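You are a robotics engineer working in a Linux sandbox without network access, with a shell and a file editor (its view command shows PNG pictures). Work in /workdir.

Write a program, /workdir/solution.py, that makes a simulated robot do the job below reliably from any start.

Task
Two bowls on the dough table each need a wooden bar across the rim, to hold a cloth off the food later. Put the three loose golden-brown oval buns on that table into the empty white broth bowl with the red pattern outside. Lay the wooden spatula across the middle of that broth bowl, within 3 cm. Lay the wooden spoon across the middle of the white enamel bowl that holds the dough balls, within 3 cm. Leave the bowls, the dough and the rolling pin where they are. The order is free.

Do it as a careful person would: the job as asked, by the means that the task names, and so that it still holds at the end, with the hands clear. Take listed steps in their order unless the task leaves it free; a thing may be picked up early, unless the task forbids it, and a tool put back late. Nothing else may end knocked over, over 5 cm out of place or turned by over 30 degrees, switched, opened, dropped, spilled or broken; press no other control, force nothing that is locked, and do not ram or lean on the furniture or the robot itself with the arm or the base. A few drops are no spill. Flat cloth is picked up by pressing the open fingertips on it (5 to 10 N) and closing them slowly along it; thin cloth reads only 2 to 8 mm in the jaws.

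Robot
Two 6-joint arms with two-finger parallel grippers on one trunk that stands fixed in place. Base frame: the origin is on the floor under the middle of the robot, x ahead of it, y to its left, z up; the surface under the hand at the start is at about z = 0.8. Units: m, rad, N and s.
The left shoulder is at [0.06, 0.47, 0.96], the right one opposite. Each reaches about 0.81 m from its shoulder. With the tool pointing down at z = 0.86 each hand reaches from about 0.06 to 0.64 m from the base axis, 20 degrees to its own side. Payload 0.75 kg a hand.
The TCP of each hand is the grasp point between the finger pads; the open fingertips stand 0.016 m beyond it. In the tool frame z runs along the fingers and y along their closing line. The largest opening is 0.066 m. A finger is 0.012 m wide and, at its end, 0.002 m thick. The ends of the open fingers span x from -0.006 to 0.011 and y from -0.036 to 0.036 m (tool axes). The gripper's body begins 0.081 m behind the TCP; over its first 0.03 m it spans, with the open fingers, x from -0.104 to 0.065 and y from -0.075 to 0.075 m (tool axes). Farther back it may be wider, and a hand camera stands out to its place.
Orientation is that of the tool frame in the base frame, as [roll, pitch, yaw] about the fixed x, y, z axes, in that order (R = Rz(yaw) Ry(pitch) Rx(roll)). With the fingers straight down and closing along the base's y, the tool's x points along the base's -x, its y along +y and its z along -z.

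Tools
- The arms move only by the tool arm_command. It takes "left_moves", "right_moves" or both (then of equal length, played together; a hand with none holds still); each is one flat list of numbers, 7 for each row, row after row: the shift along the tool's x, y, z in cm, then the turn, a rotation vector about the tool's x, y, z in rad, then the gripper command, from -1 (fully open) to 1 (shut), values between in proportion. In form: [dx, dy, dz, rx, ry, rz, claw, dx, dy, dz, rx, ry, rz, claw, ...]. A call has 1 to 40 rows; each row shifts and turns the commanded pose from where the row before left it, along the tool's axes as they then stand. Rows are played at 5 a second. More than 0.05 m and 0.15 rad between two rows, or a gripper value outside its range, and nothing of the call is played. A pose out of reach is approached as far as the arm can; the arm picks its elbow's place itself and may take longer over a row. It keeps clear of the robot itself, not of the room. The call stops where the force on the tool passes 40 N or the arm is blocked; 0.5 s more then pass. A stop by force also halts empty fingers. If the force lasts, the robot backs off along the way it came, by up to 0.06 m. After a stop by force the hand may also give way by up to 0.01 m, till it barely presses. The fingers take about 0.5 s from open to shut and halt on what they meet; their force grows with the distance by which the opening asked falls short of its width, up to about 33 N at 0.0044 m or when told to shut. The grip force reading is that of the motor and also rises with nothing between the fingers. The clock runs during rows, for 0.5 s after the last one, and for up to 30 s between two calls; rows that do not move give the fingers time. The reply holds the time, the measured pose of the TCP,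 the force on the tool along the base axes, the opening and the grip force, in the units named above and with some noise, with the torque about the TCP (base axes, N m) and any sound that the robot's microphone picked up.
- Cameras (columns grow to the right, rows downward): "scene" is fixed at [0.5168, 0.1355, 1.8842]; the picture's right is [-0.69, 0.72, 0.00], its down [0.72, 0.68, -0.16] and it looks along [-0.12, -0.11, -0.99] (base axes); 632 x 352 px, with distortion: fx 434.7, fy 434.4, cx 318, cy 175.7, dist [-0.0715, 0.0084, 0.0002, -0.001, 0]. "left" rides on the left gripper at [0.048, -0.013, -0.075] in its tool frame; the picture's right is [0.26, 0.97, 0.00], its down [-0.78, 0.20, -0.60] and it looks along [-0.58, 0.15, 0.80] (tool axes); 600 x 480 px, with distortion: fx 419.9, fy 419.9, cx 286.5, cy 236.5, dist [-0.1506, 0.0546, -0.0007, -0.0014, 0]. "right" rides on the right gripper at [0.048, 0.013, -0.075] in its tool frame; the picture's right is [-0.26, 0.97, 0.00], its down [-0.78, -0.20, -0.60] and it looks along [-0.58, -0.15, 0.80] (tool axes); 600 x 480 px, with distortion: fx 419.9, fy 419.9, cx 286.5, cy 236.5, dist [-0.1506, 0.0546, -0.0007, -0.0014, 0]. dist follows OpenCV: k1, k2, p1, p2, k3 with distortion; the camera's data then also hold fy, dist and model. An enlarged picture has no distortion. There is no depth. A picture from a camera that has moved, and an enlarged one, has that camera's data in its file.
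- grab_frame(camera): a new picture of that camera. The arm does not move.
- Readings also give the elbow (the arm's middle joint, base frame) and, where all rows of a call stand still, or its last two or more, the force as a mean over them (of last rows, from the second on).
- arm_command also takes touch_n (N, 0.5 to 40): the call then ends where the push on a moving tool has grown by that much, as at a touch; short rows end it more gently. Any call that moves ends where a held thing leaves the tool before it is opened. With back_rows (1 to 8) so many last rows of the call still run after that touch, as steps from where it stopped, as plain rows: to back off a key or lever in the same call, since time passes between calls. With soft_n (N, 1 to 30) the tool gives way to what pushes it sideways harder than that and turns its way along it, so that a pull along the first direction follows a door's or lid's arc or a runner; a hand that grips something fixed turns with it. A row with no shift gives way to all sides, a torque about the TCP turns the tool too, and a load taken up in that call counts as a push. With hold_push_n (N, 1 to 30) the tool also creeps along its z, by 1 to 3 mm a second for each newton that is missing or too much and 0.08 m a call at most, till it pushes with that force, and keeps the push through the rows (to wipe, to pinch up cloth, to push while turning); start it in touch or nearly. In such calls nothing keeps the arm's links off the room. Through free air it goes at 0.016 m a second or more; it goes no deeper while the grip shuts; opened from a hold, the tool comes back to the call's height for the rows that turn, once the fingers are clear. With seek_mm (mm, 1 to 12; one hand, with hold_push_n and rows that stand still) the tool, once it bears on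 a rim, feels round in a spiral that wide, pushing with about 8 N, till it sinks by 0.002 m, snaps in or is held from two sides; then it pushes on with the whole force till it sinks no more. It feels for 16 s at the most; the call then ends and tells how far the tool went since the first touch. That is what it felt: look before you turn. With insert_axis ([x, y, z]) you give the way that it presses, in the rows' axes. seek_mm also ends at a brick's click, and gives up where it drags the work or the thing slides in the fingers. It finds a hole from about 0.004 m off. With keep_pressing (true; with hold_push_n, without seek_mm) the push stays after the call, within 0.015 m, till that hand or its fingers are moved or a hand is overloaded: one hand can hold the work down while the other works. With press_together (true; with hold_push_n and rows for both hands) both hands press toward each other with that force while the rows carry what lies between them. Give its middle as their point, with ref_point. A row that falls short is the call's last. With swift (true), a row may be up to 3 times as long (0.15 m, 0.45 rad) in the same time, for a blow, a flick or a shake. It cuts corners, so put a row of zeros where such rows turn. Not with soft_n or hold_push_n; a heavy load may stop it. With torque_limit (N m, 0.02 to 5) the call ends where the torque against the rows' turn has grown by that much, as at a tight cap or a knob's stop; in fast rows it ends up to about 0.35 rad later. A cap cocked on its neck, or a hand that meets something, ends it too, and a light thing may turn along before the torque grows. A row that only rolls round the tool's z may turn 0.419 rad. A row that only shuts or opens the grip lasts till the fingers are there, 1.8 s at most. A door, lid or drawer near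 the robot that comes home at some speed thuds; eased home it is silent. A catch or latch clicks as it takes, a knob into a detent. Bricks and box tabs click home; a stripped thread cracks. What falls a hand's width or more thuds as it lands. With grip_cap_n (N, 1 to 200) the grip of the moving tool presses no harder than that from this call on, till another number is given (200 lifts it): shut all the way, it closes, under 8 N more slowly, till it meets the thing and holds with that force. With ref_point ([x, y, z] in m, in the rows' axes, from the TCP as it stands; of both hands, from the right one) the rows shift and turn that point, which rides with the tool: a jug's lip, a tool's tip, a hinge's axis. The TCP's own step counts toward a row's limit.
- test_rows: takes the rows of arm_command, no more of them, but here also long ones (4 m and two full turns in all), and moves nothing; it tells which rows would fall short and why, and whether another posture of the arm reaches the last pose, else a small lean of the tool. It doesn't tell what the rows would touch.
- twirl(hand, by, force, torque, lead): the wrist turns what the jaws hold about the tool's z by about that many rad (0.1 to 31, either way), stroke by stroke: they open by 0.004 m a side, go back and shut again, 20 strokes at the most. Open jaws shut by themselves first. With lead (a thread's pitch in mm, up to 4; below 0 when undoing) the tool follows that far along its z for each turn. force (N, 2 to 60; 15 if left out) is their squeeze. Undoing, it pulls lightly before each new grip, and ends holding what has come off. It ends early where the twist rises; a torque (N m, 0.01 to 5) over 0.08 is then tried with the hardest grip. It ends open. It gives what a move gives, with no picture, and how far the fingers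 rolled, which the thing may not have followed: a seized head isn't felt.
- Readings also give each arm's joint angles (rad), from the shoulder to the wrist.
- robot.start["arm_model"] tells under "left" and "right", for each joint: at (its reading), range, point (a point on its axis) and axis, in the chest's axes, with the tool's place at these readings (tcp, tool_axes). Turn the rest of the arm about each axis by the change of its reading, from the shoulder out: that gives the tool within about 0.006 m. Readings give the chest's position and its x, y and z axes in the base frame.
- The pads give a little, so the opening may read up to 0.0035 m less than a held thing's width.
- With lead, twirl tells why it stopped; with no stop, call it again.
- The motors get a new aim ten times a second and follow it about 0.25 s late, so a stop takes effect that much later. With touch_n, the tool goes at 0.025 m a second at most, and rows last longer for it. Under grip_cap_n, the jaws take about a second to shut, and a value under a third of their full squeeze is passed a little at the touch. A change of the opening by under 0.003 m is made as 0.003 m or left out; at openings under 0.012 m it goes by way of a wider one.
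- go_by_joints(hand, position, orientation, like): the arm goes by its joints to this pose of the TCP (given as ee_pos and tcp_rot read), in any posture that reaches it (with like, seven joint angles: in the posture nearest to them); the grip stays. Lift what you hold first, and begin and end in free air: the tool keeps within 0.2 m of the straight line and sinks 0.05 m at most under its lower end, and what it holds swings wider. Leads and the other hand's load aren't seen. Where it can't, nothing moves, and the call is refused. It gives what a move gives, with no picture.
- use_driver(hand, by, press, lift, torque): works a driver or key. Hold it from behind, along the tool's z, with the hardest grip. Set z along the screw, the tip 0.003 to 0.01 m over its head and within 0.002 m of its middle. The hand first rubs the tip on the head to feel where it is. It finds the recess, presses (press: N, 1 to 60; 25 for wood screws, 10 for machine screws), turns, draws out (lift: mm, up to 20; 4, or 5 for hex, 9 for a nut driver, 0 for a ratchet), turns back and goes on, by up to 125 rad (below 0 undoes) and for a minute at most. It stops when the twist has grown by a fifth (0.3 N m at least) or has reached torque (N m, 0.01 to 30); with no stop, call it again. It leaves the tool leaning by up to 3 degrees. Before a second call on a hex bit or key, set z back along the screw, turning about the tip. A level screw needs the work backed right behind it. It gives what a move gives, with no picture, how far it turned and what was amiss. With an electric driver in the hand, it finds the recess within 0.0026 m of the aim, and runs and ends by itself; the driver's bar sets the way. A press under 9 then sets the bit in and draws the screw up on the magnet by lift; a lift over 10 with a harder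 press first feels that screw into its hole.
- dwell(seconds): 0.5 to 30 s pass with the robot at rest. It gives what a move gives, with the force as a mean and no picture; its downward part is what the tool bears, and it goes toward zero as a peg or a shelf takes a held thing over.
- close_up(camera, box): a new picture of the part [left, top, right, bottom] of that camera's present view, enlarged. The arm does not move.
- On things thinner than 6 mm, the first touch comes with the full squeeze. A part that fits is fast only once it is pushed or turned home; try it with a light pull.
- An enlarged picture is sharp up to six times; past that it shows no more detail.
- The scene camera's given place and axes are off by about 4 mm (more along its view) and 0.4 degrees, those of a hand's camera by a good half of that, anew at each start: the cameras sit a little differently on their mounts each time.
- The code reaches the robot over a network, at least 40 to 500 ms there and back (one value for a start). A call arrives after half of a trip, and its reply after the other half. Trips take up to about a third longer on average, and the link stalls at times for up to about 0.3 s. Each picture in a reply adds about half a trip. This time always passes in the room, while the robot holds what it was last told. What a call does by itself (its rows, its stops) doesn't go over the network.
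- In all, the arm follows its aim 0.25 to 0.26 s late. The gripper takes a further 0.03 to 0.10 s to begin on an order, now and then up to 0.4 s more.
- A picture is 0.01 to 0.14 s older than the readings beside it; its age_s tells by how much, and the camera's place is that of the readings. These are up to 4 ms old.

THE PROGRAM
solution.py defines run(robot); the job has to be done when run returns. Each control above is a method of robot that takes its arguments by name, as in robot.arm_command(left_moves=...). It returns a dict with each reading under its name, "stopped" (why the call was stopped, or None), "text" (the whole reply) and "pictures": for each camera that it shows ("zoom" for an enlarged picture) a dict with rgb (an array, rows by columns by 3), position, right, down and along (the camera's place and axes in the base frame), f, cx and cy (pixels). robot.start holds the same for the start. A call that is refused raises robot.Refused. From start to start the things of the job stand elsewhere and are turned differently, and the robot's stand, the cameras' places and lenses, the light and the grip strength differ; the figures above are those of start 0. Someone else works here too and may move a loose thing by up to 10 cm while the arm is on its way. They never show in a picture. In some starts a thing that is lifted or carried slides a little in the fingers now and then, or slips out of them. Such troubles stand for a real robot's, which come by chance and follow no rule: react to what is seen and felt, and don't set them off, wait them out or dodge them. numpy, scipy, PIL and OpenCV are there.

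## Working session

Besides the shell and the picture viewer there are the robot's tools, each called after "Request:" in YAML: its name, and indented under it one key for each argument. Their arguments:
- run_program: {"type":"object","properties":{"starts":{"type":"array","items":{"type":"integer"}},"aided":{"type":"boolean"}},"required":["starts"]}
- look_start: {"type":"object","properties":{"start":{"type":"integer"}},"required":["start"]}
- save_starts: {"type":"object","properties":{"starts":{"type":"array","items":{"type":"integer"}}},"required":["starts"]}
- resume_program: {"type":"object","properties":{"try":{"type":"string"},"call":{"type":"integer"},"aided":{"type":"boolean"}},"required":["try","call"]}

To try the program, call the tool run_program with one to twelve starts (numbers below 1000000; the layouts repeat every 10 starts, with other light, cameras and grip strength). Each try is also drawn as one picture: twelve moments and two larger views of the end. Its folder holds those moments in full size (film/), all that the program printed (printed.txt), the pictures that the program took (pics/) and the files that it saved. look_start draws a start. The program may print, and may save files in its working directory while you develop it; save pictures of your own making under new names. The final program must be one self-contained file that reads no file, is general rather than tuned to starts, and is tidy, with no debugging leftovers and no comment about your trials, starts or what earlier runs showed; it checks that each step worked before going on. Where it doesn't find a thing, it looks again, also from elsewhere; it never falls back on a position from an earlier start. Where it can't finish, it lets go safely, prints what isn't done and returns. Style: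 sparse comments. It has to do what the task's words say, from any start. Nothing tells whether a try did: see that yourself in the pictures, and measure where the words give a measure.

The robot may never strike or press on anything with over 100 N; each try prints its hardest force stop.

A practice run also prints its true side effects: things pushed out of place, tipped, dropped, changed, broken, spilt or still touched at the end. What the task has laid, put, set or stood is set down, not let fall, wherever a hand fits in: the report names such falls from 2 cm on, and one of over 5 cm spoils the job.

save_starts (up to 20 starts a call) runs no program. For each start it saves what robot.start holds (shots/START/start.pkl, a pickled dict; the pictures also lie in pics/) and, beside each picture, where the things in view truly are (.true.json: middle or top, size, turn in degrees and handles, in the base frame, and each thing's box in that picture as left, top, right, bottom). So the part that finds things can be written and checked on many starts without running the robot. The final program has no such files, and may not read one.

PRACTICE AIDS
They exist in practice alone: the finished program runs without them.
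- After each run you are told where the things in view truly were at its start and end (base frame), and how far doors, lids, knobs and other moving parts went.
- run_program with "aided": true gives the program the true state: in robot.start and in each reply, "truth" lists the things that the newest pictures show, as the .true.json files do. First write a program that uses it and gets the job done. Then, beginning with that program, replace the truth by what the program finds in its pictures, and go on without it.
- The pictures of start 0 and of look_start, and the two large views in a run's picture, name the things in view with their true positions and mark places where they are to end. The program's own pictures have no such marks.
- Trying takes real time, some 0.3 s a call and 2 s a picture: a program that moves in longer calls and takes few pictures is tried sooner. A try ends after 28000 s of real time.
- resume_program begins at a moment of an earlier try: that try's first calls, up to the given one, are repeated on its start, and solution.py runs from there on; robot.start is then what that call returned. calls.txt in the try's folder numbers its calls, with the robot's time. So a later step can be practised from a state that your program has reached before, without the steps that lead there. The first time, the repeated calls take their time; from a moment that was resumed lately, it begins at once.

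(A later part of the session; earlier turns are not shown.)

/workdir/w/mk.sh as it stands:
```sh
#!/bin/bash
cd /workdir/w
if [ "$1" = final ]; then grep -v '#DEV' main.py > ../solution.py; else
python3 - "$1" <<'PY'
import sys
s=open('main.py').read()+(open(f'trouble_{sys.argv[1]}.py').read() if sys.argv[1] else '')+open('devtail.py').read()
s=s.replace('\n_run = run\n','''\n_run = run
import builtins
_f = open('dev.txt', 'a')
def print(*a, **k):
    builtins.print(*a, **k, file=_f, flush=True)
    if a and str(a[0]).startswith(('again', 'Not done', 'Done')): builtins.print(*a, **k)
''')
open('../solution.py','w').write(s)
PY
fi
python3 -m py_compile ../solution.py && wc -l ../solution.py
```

View /workdir/runs/033_start1113/film.png

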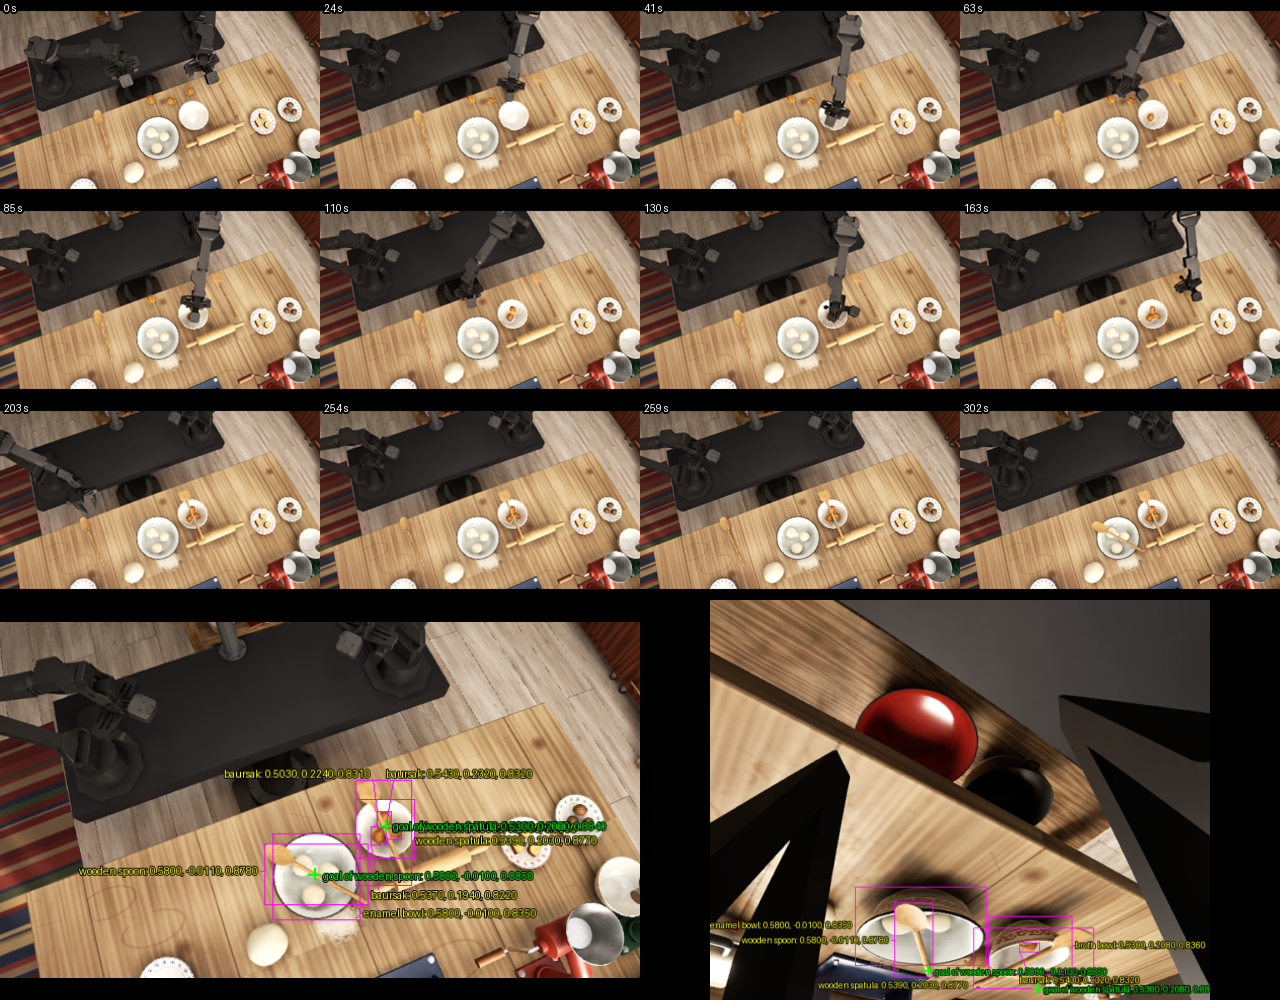

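```bash
cd /workdir/w; cp main.py main_v17.py; ./mk.sh final; cp ../solution.py final_v17.py; grep -c DEV ../solution.py; awk 'length>120' ../solution.py | wc -l; grep -n "print(" ../solution.py; grep -n "open(" ../solution.py; sed -n '/def lay/,/def bar_step/p' ../solution.py
```

```text
879 ../solution.py
0
0
866:                print("again:", why)
875:        print("Not done: " + ", ".join(left) if left else "Done.")
    def layer_of(self, name):
        return self.white if name in RIM else self.tan

    def project(self, points):
        q = (np.asarray(points, float) - self.eye) @ self.axes.T
        xy = q[..., :2] / np.maximum(q[..., 2:], 1e-3)
        x, y = xy[..., 0], xy[..., 1]
        r2 = np.minimum(x * x + y * y, 2.0)
        k1, k2, p1, p2, k3 = self.dist
        k = 1 + r2 * (k1 + r2 * (k2 + r2 * k3))
        bent = [x * k + 2 * p1 * x * y + p2 * (r2 + 2 * x * x), y * k + p1 * (r2 + 2 * y * y) + 2 * p2 * x * y]
        return np.stack(bent, -1) * self.focal + self.middle

    def sample(self, layer, points):
        """The layer's values at a 2-D array of points; NaN outside the picture."""
        uv = np.clip(self.project(points), -9, 9999).astype(np.float32)
        return cv2.remap(layer, uv[..., 0], uv[..., 1], cv2.INTER_LINEAR, borderValue=np.nan)

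    def at_height(self, points, z):
        return self.eye + (points - self.eye) * (z - self.eye[2]) / (points[..., 2:] - self.eye[2])

    def behind(self, bowls):
        """The same view, with credit for the edges that these bowls hide."""
        view = copy(self)
        view.credit = self.credit.copy()
        for name, middle in bowls.items():
            rim = np.clip(self.project(middle + 1.03 * outline(name)[0]), -9999, 9999)
            cv2.fillPoly(view.credit, [np.int32(rim)], 0.7)
        return view


def sweep(view, name, z, area=AREA, count=1, step=0.003):
    """The likeliest level poses of a thing's outline in the area, at height z."""
    points, normals = outline(name)
    margin = int(np.abs(points).max() / step) + 4
    grid = plane(np.add(area, np.array([-1, 1, -1, 1]) * margin * step), z, step)
    flat = cv2.GaussianBlur(view.sample(view.layer_of(name), grid), (5, 5), 0.8)
    fall = -np.nan_to_num(np.stack(np.gradient(flat), -1))
    fall /= np.linalg.norm(fall, axis=-1, keepdims=True) + 0.25
    inner = grid[margin:-margin, margin:-margin]
    peaks = []
    for yaw in [0.0] if name in RIM else degrees(0, 357.5, 2.5):
        cells = np.round(points @ turn(yaw).T / step).astype(int)[:, :2]
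        low = cells.min(0)
        stencil = np.zeros((*(cells.max(0) + 1 - low), 2), np.float32)
        np.add.at(stencil, tuple((cells - low).T), (normals @ turn(yaw).T)[:, :2])
        score = cv2.matchTemplate(fall, stencil, cv2.TM_CCORR)[margin + low[0]:, margin + low[1]:]
        score = score[:inner.shape[0], :inner.shape[1]].copy()
        for _ in range(count):
            _, top, _, (col, row) = cv2.minMaxLoc(score)
            peaks.append((top, level(inner[row, col], yaw)))
            cv2.circle(score, (col, row), 25, -1e3, -1)
    poses = []
    for _, pose in sorted(peaks, key=lambda peak: -peak[0]):
        if all(apart(pose, other) > 0.06 for other in poses):
            poses.append(pose)
    return poses[:count]


def edges(view, name, poses, gap):
    """For each pose and point of the thing's outline, how clear the edge is, and its credit where it may be hidden."""
    points, normals = outline(name)
    turns = Rotation.from_euler("xyz", poses[:, 3:]).as_matrix().transpose(0, 2, 1)
    inner, outer = ((points + side * gap * normals) @ turns + poses[:, None, :3] for side in (-1, 1))
    edge = np.tanh(view.sample(view.layer_of(name), inner) - view.sample(view.layer_of(name), outer))
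    return np.nan_to_num(edge), view.sample(view.credit, inner)


def support(view, name, poses, gap):
    """For each pose, the share of the thing's outline that edges bear out."""
    edge, credit = edges(view, name, poses, gap)
    return np.where(credit > 0.25, np.maximum(credit, 0.5), edge).mean(1)


def fit(view, name, pose, length, width, yaw=0.0):
    """Refines a pose by up to so much along it, across it and round; returns it with its support."""
    spread, step = np.array([length, width, yaw]), np.array([0.003, 0.003, 0.02])
    for gap in (0.0035, 0.0025, 0.002):
        moves = np.array(list(product(*[np.arange(-n, n + 1) for n in np.ceil(spread / step - 1e-6)]))) * step
        poses = pose + np.c_[moves[:, :2] @ frame(pose).T[:2], 0 * moves[:, :2], moves[:, 2]]
        score = support(view, name, poses, gap)
        pose = poses[score.argmax()]
        spread, step = np.minimum(spread, step), step / 3
    return pose, score.max()


def slid_to_end(view, name, pose, reach=0.046):
    """A utensil's pose, slid lengthwise where its head is hidden, till the handle ends where its edges do."""
    offsets, slides = outline(name)[0][:, 0], np.linspace(-reach, reach, 37)
    poses = np.array([np.r_[point, pose[3:]] for point in along(pose, slides)])
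    edge, credit = edges(view, name, poses, 0.002)
    counted = (offsets + slides[:, None] < 2 * reach - HALF_LENGTH) & (credit < 0.25)
    gain = ((edge - 0.35) * counted).sum(1) - 30 * abs(slides)
    head_seen = edge[len(slides) // 2, offsets > NECK].mean() > 0.35
    return pose if head_seen or gain.max() < 2 else poses[gain.argmax()]


def bowl_in(view, name, area=AREA):
    return fit(view, name, sweep(view, name, RIM[name][1], area)[0], 0.004, 0.004)


def handle_near(view, guess, pose, step=0.0005):
    """A handle's two edges near a point: the point moved onto its axis, and how clear they are."""
    across = np.arange(-0.06, 0.06, step)
    best = (guess, 0.0)
    for skew in degrees(-12, 12, 1):
        way, side, _ = (turn(skew) @ frame(pose)).T
        strip = guess + np.linspace(-0.06, 0.02, 33)[:, None, None] * way + across[:, None] * side
        shade = view.sample(view.yellow, strip)
        rise = np.nan_to_num(np.tanh((shade[:, 4:] - shade[:, :-4]) / 0.25)).mean(0)
        for cells in range(14, 36):
            pair = np.sqrt(np.maximum(rise[:-cells], 0) * np.maximum(-rise[cells:], 0))
            if pair.max() > best[1]:
                best = (guess + (across[pair.argmax() + 2] + cells * step / 2) * side, pair.max())
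    return best


def bun_caps(view, area=AREA, step=0.001):
    """The buns' orange caps as (pose, area as a share of one whole cap, or NaN if the picture cuts it off)."""
    grid = plane(area, TABLE + 0.018, step)
    flat = view.sample(view.orange, grid)
    mask = (np.nan_to_num(flat) > 0.42).astype(np.uint8)
    mask = cv2.morphologyEx(mask, cv2.MORPH_OPEN, cv2.getStructuringElement(cv2.MORPH_ELLIPSE, (15, 15)))
    border = cv2.dilate(np.isnan(flat).astype(np.uint8), np.ones((5, 5)))
    count, labels = cv2.connectedComponents(mask)
    caps = []
    for blob in (labels == k for k in range(1, count)):
        cells = np.argwhere(blob)
        size = len(cells) * step ** 2 / CAP_AREA
        if np.percentile(flat[blob], 80) < 0.55 or not 0.35 < size < 3.6:
            continue
        parts = int(size / 1.15 + 0.5) if size > 1.7 else 1
        _, part_of = kmeans2(cells.astype(float), parts, minit="++", seed=0)
        for part in np.unique(part_of):
            hull = cv2.convexHull(np.int32(cells[part_of == part, ::-1]))  # closes over the gloss
            cap = grid[cv2.fillConvexPoly(np.zeros_like(mask), hull, 1) > 0]
            _, axes = np.linalg.eigh(np.cov(cap[:, :2].T))
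            ray = cap.mean(0) - view.eye
            stretch = np.hypot(1, 0.6 * np.hypot(*ray[:2]) / ray[2])  # of the dome's far half, seen at a slant
            middle = cap.mean(0) - 0.0085 * (stretch - 1) * heading(bearing(view.eye, cap.mean(0)))
            share = len(cap) * step ** 2 / CAP_AREA * 2 / (1 + stretch)
            caps.append((level(middle, np.arctan2(axes[1, 1], axes[0, 1])), np.nan if border[blob].any() else share))
    return caps


class Filling:
    """What lies in the broth bowl, as heights round its middle."""
    STEP, HALF = 0.001, 0.08

    def __init__(self, view, bowl):
        grid = plane(around(bowl, self.HALF), TABLE + 0.028, self.STEP)
        radius = apart(grid, bowl)
        seen = apart(grid, view.at_height(bowl, TABLE + 0.028)) < RIM[BROTH][0] - 0.002
        mask = ((view.sample(view.yellow, grid) > 0.3) & seen & (radius < 0.07)).astype(np.uint8)
        mask = cv2.morphologyEx(mask, cv2.MORPH_OPEN, np.ones((5, 5)))
        self.cover = mask.sum() * self.STEP ** 2 / (np.pi * BUN_HALF[0] * BUN_HALF[1])
        self.count = int(np.searchsorted([0.45, 1.5, 2.5], self.cover))
        inward = np.minimum(cv2.distanceTransform(mask, cv2.DIST_L2, 3) * self.STEP / BUN_HALF[1], 1)
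        dome = BUN_HALF[2] * (1 + np.sqrt(1 - (1 - inward) ** 2))
        self.tops = np.where(mask, broth_floor(radius - 0.012) + dome, 0)

    def height(self, offsets, margin):
        cells = np.clip((offsets[..., :2] + self.HALF) / self.STEP, 0, len(self.tops) - 2).astype(int)
        return np.maximum(self.tops[cells[..., 0], cells[..., 1]], broth_floor(apart(offsets, 0 * UP) + margin))


# Moving

class Hand:
    def __init__(self, job, side):
        self.job, self.side = job, side
        start = job.robot.start
        self.shoulder = np.add(start["arm_model"][side]["point"][1], start["chest position"])
        self.opening = OPEN
        self.least_width = 0.0  # of what it holds
        self.taken_at = None
        self.parked = self.lowering = False

    @property
    def place(self):
        return np.array(self.job.state[self.side + "_ee_pos"]) - self.job.offset

    @property
    def axes(self):
        return Rotation.from_euler("xyz", self.job.state[self.side + "_tcp_rot"]).as_matrix()

    @property
    def width(self):
        return self.job.state[self.side + "_grip_width"]

    @property
    def push(self):
        return self.job.state[self.side + "_contact_force"][2]

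    def strain(self, axes, *points):
        """The cost of stretching to these points; infinite where the arm can't."""
        wrists = np.array(points) - WRIST * axes[:, 2]
        stretch = np.linalg.norm(wrists - self.shoulder, axis=1).max()
        twist = max(abs(wrap(np.arctan2(-axes[0, 1], axes[1, 1]) - bearing(self.shoulder, wrist))) for wrist in wrists)
        if stretch > FULL_REACH or twist > FULL_TWIST or apart(wrists, self.shoulder).min() < 0.15:
            return np.inf
        return 50 * max(stretch - EASY_REACH, 0) + 10 * max(twist - EASY_TWIST, 0)

    def rows(self, point, axes, speed, rest):
        """An eased straight path from the present pose, then some rows at rest."""
        shift, start = point - self.place, self.axes
        spin = Rotation.from_matrix(start.T @ axes).as_rotvec()
        count = int(min(36, max(np.linalg.norm(shift) / (0.2 * speed), np.linalg.norm(spin) / 0.11) * 1.3 + 1))
        shares = np.minimum(np.minimum(np.arange(count), np.arange(count)[::-1]) + 1.0, 2)
        rows, done = [], 0.0
        for share in np.r_[shares / shares.sum(), np.zeros(rest)]:
            now = start @ Rotation.from_rotvec(spin * done).as_matrix()
            rows += [*(now.T @ shift * share * 100), *(spin * share), 1 - 2 * self.opening / OPEN]
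            done += share
        return [float(x) for x in rows]

    def go(self, point, axes=None, speed=0.2, rest=0, **options):
        self.parked = self.lowering = False
        rows = self.rows(point, self.axes if axes is None else axes, speed, rest)
        self.job.state = self.job.robot.arm_command(**{self.side + "_moves": rows}, **options)
        stopped = self.job.state["stopped"]
        if self.taken_at and (self.width < self.least_width or "left the tool" in (stopped or "")):
            self.taken_at = None
            raise Retry("it slipped out of the fingers")
        if stopped:
            raise Retry(f"the arm was stopped: {stopped}")

    def rise(self, point, speed=0.1):
        axes = self.axes
        self.go(point + SLACK * UP, axes, speed)
        for _ in range(2):
            if self.place[2] < point[2] - 0.006:
                self.go(point, axes, speed)

    def sink(self, point, axes, speed=0.1, within=0.003):
        """Down to a point and never back up, so that the joints' slack stays on one side."""
        for _ in range(4):
            self.go(np.r_[point[:2], min(point[2], self.place[2])], axes, speed)
            if apart(self.place, point) < within and self.place[2] < point[2] + within:
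                return

    def step_down(self, drop):
        """Returns by how much the hand fell short of the step."""
        aim = self.place - drop * UP
        self.go(aim, speed=0.03)
        self.lowering = True
        return self.place[2] - aim[2]

    def lower(self, z, step=0.004, give=0.003):
        """Straight down in short steps, to z or until the hand no longer follows; tells whether it met something."""
        for _ in range(0 if self.lowering else 4):  # the joints' slack goes first
            if self.step_down(0.003) < 0.001:
                break
        lag = 0.0
        while self.place[2] > z + 0.001:
            before = self.push
            lag = 0.5 * lag + self.step_down(min(step, self.place[2] - z))
            if lag > (give / 2 if self.push > max(before, 3) + 5 else give):
                self.ease_off()
                return True
        return False

    def ease_off(self):
        """Takes the push off what the hand has met; the joints' slack keeps it from rising."""
        for _ in range(4):
            self.go(self.place + 0.003 * UP, speed=0.03)
            if self.push < 4:
                return

    def take(self, newtons, least_width, most_width):
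        self.opening = 0.0
        self.go(self.place, rest=4, grip_cap_n=newtons)
        if not least_width < self.width < most_width:
            raise Retry("the fingers missed it")
        self.least_width, self.taken_at = least_width, (self.place, self.axes)

    def release(self, extra):
        self.taken_at = None
        self.opening = min(OPEN, self.width + extra)
        self.go(self.place, rest=2)
        self.rise(self.place + 0.07 * UP)

    def set_down(self, point, axes):
        self.rise(np.r_[self.place[:2], max(CARRY, self.place[2])])
        self.go(np.r_[point[:2], CARRY], axes, 0.12)
        self.sink(point + 0.02 * UP, axes)
        self.lower(point[2], 0.003, 0.002)
        self.release(0.02)

    def park(self):
        if self.parked:
            return
        if self.place[2] < 0.94:
            self.rise(np.r_[self.place[:2], 0.95] - 0.03 * heading(bearing(self.shoulder, self.place)), 0.15)
        sign = np.sign(self.shoulder[1])
        self.opening = OPEN
        self.go(self.shoulder + [0.07, -0.17 * sign, 0.1], tool_axes(-0.9 * sign, 0))
        self.parked = True

    def look(self):
        return View(self.job.robot.grab_frame(camera=self.side)["pictures"][self.side], self.job.offset)


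# The job

class Job:
    def __init__(self, robot):
        self.robot, self.state = robot, robot.start
        self.offset, self.offsets = np.zeros(3), []
        self.hands = [Hand(self, "left"), Hand(self, "right")]
        self.scene = None
        self.bowls, self.utensils, self.grasps, self.attempts = {}, {}, dict(GRASP), []
        self.buns, self.bun_places, self.served = [], [], 0
< truncated lines 319-367 >
...dius in loose if apart(spine, point).min() > 0.016]
        return min(gaps)

    def way_clear(self, points, gap):
        """The level shift that takes these points so far outside the bowls' rims."""
        shift = np.zeros(3)
        for name, bowl in self.bowls.items():
            near = min(points + shift, key=lambda point: apart(point, bowl))
            shift += pushed_out(near, bowl, RIM[name][0] + gap) - near
        return shift

    # Buns

    def loose_buns(self, view, area=AREA):
        """The buns outside the broth bowl that the camera looks down on steeply enough."""
        radius, top = RIM[BROTH]
        return [pose for pose, _ in bun_caps(view, area)
                if apart(pose, view.eye) < view.eye[2] - TABLE and apart(pose, self.bowls[BROTH]) > 0.06
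                and apart(view.at_height(pose[:3], top), self.bowls[BROTH]) > radius]

    def plan_bun_grasp(self, hand, bun):
        plans = []
        for yaw, lean in product(degrees(-180, 172.5, 7.5), degrees(0, 35, 5)):
            axes = tool_axes(yaw, lean)
            point = np.r_[bun[:2], TABLE + BUN_HALF[2]] - 0.006 * axes[:, 2]
            cost = hand.strain(axes, point, point - 0.13 * axes[:, 2])
            if np.isfinite(cost):
                cost += np.sin(yaw - bun[5]) ** 2 + 2 * lean + 0.15 * abs(wrap(yaw - bearing(hand.shoulder, bun)))
                cost += 150 * max(0.018 - self.clearance(point, axes, OPEN), 0)
                plans.append(Plan(cost, hand, point, axes))
        return cheapest(plans)

    def sight_bun(self, hand, guess, slack):
        """The bun's middle from the hand camera; its apparent size gives the distance."""
        view = hand.look()
        caps = bun_caps(view, around(guess, 0.08), 0.0005)
        if not caps:
            raise Retry("the bun is not where it was")
        pose, size = min(caps, key=lambda cap: apart(cap[0], guess))
        middle = view.eye + (pose[:3] - view.eye) / np.sqrt(np.nan_to_num(size, nan=1.0))
        if apart(middle, guess) > slack:
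            raise Retry("the bun has been moved")
        return np.r_[middle[:2], guess[2]]

    def pick_bun(self, plan, bun):
        """Takes the bun; returns how far from its place in the scene the hand met it."""
        hand, axes, way = plan.hand, plan.axes, plan.axes[:, 2]
        middle = np.r_[bun[:2], TABLE + BUN_HALF[2]]
        hand.opening = OPEN
        hand.go(middle - 0.13 * way + 0.02 * axes[:, 0] + 0.02 * UP, axes)
        hand.sink(middle - 0.085 * way + 0.02 * axes[:, 0], axes, within=0.008)
        middle = self.sight_bun(hand, middle, 0.045)
        hand.sink(middle - 0.045 * way + 0.005 * axes[:, 0], axes, within=0.004)
        middle = self.sight_bun(hand, middle, 0.014)
        point = middle - 0.006 * way - 0.002 * axes[:, 0]
        hand.sink(point + 0.014 * UP, axes, 0.06)
        hand.lower(point[2], 0.005)
        hand.take(BUN_GRIP_N, 0.022, 0.056)
        spot = hand.place + 0.04 * heading(bearing(hand.place, self.bowls[BROTH]))  # away from the table's edge
        spot += self.way_clear([spot], 0.045)
        hand.rise(np.r_[spot[:2], CARRY])
        return self.offset + np.r_[middle[:2] - bun[:2], 0]

    def carry_bun(self, hand, point, axes):
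        """Level to over the point, round the bowl of dough rather than over it."""
        point, dough = np.r_[point[:2], CARRY], self.bowls[ENAMEL]
        path = np.linspace(hand.place, point, 21)
        near = path[apart(path, dough).argmin()]
        if apart(near, dough) < 0.145 and min(apart(near, hand.place), apart(near, point)) > 0.04:
            hand.go(pushed_out(near, dough, 0.155), speed=0.12)
        hand.go(point, axes, 0.12)

    def plan_serving(self, hand, filling):
        """The pose that sets the held bun lowest in the broth bowl and leaves room for the rest."""
        bowl = np.r_[self.bowls[BROTH][:2], 0]
        ahead = bearing(hand.shoulder, bowl)
        spots = plane(around(0 * UP, 0.032), 0.0, 0.004).reshape(-1, 3)
        room = 0.5 * np.minimum(apart(spots, 0 * UP), 0.02) if filling.count < BUNS - 1 else 0.0
        plans = []
        for twist, lean in product(degrees(-75, 75, 15), degrees(0, 35, 5)):
            axes = tool_axes(ahead + twist, lean)
            back = -0.006 * axes[:, 2]
            load = bun_underside() @ turn(ahead + twist).T
            gripper = gripper_points(hand.width + 0.01) @ axes.T + back
            z = np.maximum((filling.height(spots[:, None] + load, 0.0) - load[:, 2]).max(1),
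                           (filling.height(spots[:, None] + gripper, 0.005) - gripper[:, 2]).max(1))
            costs = 100 * (z - room) + lean + 0.2 * abs(twist)
            for k in np.argsort(costs)[:20]:
                point = bowl + spots[k] + z[k] * UP + back
                plans.append(Plan(costs[k] + hand.strain(axes, point, np.r_[point[:2], CARRY]), hand, point, axes))
        return cheapest(plans)

    def serve_bun(self, hand, filling):
        plan = self.plan_serving(hand, filling)
        if not plan:
            raise Retry("the broth bowl is out of reach")
        top, z = RIM[BROTH][1], plan.point[2]
        self.carry_bun(hand, plan.point, plan.axes)
        hand.sink(np.r_[plan.point[:2], top + 0.028], plan.axes, within=0.004)
        self.check_bowl(self.zoom(self.bowls[BROTH], 0.2), BROTH)
        if hand.lower(top + 0.004, 0.008, 0.005):
            self.offsets.clear()
            raise Retry("something is in the way over the broth bowl")
        if not hand.lower(z + 0.02, 0.004, 0.002):
            hand.lower(z - 0.003, 0.003, 0.0017)
        hand.release(0.01)
        self.served += 1

    def pass_bun(self, giver, taker, bun):
        """Moves a bun toward where others lay, to a spot that both hands reach."""
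        spots = [bun + share * (place - bun) + level([0.015, 0, 0])
                 for place, share in product(self.bun_places, (0.4, 0.6, 0.8, 1.0))]
        pairs = [[self.plan_bun_grasp(hand, spot) for hand in (giver, taker)] for spot in spots
                 if all(apart(spot, other) > 0.06 for other in self.buns)]
        pick = self.plan_bun_grasp(giver, bun)
        put = cheapest(give._replace(cost=give.cost + take.cost) for give, take in pairs if give and take)
        if not (pick and put):
            raise Retry("the bun is out of reach")
        point = put.point + self.pick_bun(pick, bun) - self.offset
        self.carry_bun(giver, point, put.axes)
        giver.set_down(point, put.axes)

    def bun_step(self):
        """Serves one more bun; true when all are in the bowl."""
        filling = Filling(self.zoom(self.bowls[BROTH], 0.1), self.bowls[BROTH])
        if filling.count < BUNS and not self.buns:
            self.buns = next(filter(None, map(self.loose_buns, self.other_views())), [])
        if sum([filling.count == BUNS, self.served >= BUNS, not self.buns]) >= 2:
            return True
        if not self.buns:
            raise Retry("a bun is not in sight")
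        self.bun_places = self.bun_places or self.buns
        hand, other = sorted(self.hands, key=lambda hand: apart(hand.shoulder, self.bowls[BROTH]))
        bun = min(self.buns, key=lambda pose: apart(pose, hand.shoulder))
        closer = self.loose_buns(self.zoom(bun[:3], 0.1), around(bun, 0.06))
        bun = min(closer, key=lambda pose: apart(pose, bun), default=bun)
        plan = self.plan_bun_grasp(hand, bun)
        if not plan:
            self.pass_bun(other, hand, bun)
            return False
        offset = self.pick_bun(plan, bun)
        if np.linalg.norm(offset) < 0.032:
            self.offsets.append(offset)
            self.offset = np.median(self.offsets, axis=0)
        self.serve_bun(hand, filling)
        return False

    # Utensils

    def settle(self, view, pose, half_length):
        """The pose, as seen, put onto what bears it: the table, a bowl or both."""
        offsets = np.linspace(-half_length, half_length, 101)
        ground = np.full_like(offsets, TABLE)
        for name, (radius, top) in RIM.items():
            line = view.at_height(along(pose, offsets), top + HANDLE_RADIUS)
            inward = radius - apart(line, self.bowls[name])
            if inward.max() > 0.005 and np.median(view.sample(view.yellow, line[None, inward > 0.003])) > 0.25:
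                ground[inward > 0] = CONTENTS
                ground[abs(inward) < 0.002] = top
        z, slope = rest_on(ground, offsets)
        return np.r_[view.at_height(pose[:3], z), 0, -np.arcsin(slope), pose[5]]

    def fit_utensil(self, view, name, guess):
        seen, _ = fit(view, name, guess, 0.015, 0.006, 0.04)
        fits = []
        for half_length in (HALF_LENGTH, HALF_LENGTH - 0.02):  # a tilted one looks shorter
            pose = self.settle(view, seen, half_length)
            beside = {bowl: middle for bowl, middle in self.bowls.items()
                      if pose[2] < TABLE + 0.01 and apart(length_of(pose), middle).min() > 0.5 * RIM[bowl][0]}
            fits.append(fit(view.behind(beside), name, pose, 0.018, 0.006, 0.02))
        whole, short = fits
        return short if short[1] > whole[1] + 0.015 else whole

    def bars_in_sight(self):
        """Yields each wooden bar that is seen, fitted as either utensil."""
        found = []
        for view in chain([self.scene], self.other_views()):
            z = TABLE + (0.03 if view is self.scene else HANDLE_RADIUS)
            for guess in chain(*zip(*[sweep(view, name, z, count=4) for name in BOWL_OF])):
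                if any(same_bar(guess, other) for other in found):
                    continue
                closer = self.zoom(length_of(guess), 0.05) if view is self.scene else view
                fits = {name: self.fit_utensil(closer, name, guess) for name in BOWL_OF}
                pose, share = max(fits.values(), key=lambda fitted: fitted[1])
                over_food = pose[2] > CONTENTS and any(apart(pose, bowl) < 0.03 for bowl in self.bowls.values())
                if share > (0.62 if over_food else 0.73) and not any(same_bar(pose, other) for other in found):
                    found.append(pose)
                    yield fits

    def find_utensils(self):
        """Looks for both at once, since each is best told by the other."""
        bars = list(islice(self.bars_in_sight(), len(BOWL_OF)))
        names = max(permutations(BOWL_OF), key=lambda names: sum(bar[name][1] for name, bar in zip(names, bars)))
        self.utensils = {name: bar[name][0] for name, bar in zip(names, bars)}
        return True

    def lies_right(self, name):
        pose, bowl = self.utensils.get(name), self.bowls.get(BOWL_OF[name])
        return pose is not None and pose[2] > bowl[2] and apart(pose, bowl) < 0.022

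    def plan_bar(self, name, pose):
        """The grasp on the handle, and the pose across the bowl to which it can bring the utensil."""
        bowl, grasp = self.bowls[BOWL_OF[name]], along(pose, self.grasps[name])
        goals = []
        for yaw in degrees(-180, 175, 5):
            goal = level(bowl - HEAD_INWARD[name] * heading(yaw) + HANDLE_RADIUS * UP, yaw)
            gaps = [apart(length_of(goal), middle).min() - RIM[other][0]
                    for other, middle in self.bowls.items() if other != BOWL_OF[name]]
            gaps += [apart(length_of(goal)[:, None], length_of(other)).min()
                     for kind, other in self.utensils.items() if kind != name]
            goals.append((goal, 0.3 * abs(wrap(yaw - pose[5])) + 30 * max(0.06 - min(gaps), 0)))
        plans = []
        for hand, flip, lean in product(self.hands, (np.pi, 0.0), degrees(-20, 40, 2.5)):
            grip = tool_axes(flip, lean)
            axes = frame(pose) @ grip
            point = grasp - 0.011 * axes[:, 2]
            cost = hand.strain(axes, point, np.r_[point[:2], BAR_CARRY], point - 0.13 * axes[:, 2])
            if np.isfinite(cost) and -axes[2, 2] > 0.7:
                cost += abs(lean) + 150 * max(0.012 - self.clearance(point, axes, 0.045), 0)
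                for goal, goal_cost in goals:
                    lay_axes = frame(goal) @ grip
                    strain = hand.strain(lay_axes, along(goal, self.grasps[name]) + 0.04 * UP - 0.011 * lay_axes[:, 2])
                    plans.append(BarPlan(cost + goal_cost + strain, hand, axes, goal))
        return cheapest(plans)

    def sight_handle(self, hand, guess, pose, slack):
        middle, clear = handle_near(hand.look(), guess, pose)
        if clear < 0.27 or apart(middle, guess) > slack:
            raise Retry("the handle is not where it was")
        return middle

    def pick_utensil(self, name, plan, pose):
        """Takes the utensil; returns the way from the grasped point to the TCP."""
        hand, axes, way, grasp = plan.hand, plan.axes, plan.axes[:, 2], along(pose, self.grasps[name])
        hand.opening = 0.045
        hand.go(grasp - 0.13 * way + 0.03 * UP, axes)
        for slack in (0.055, 0.025):
            hand.sink(grasp - 0.08 * way, axes, within=0.008)
            guess, grasp = grasp, self.sight_handle(hand, grasp, pose, slack)
            if apart(guess, grasp) < 0.015:  # a look from farther aside is less sure
                break
        hand.sink(grasp - 0.045 * way, axes, within=0.004)
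        grasp = self.sight_handle(hand, grasp, pose, 0.016)
        point = grasp - 0.011 * way - 0.003 * axes[:, 0]
        hand.sink(point + 0.018 * UP, axes, 0.06)
        hand.lower(point[2] - 0.007)
        hand.take(200, 0.004, OPEN)
        if not 0.007 < hand.width < 0.0125:
            hand.release(0.03)
            self.grasps[name] = max(self.grasps[name] - 0.015, -0.015)
            raise Retry("the fingers caught the head, not the handle")
        held = hand.place - grasp
        aside = self.way_clear(grasp + (outline(name)[0] - [self.grasps[name], 0, 0]) @ frame(pose).T, 0.022)
        if pose[2] < TABLE + 0.01 and aside.any():  # a rim may overhang it
            hand.taken_at = hand.place + aside, axes
            hand.rise(hand.place + aside, 0.05)
        hand.rise(np.r_[hand.place[:2], BAR_CARRY])
        return held

    def lay(self, name, plan, pose, held):
        hand, bowl = plan.hand, BOWL_OF[name]
        spin = frame(plan.goal) @ frame(pose).T
        axes, point = spin @ plan.axes, along(plan.goal, self.grasps[name]) + spin @ held
        hand.go(np.r_[point[:2], BAR_CARRY], axes, 0.12)
        hand.sink(point + 0.028 * UP, axes, within=0.004)
        view = self.zoom(self.bowls[bowl], 0.24)
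        self.check_bowl(view, bowl)
        expected = plan.goal + level(hand.place - point)
        near, far = (fit(view, name, expected, length, 0.036, 0.1) for length in (0.009, 0.09))
        seen, share = far if far[1] > near[1] + 0.02 else near
        if share > 0.48:
            point = point + (expected - slid_to_end(view, name, seen))[:3]
        hand.sink(point + 0.022 * UP, axes, 0.06)
        hand.lower(point[2] - 0.012, 0.003)
        hand.release(0.028)

    def bar_step(self):
```

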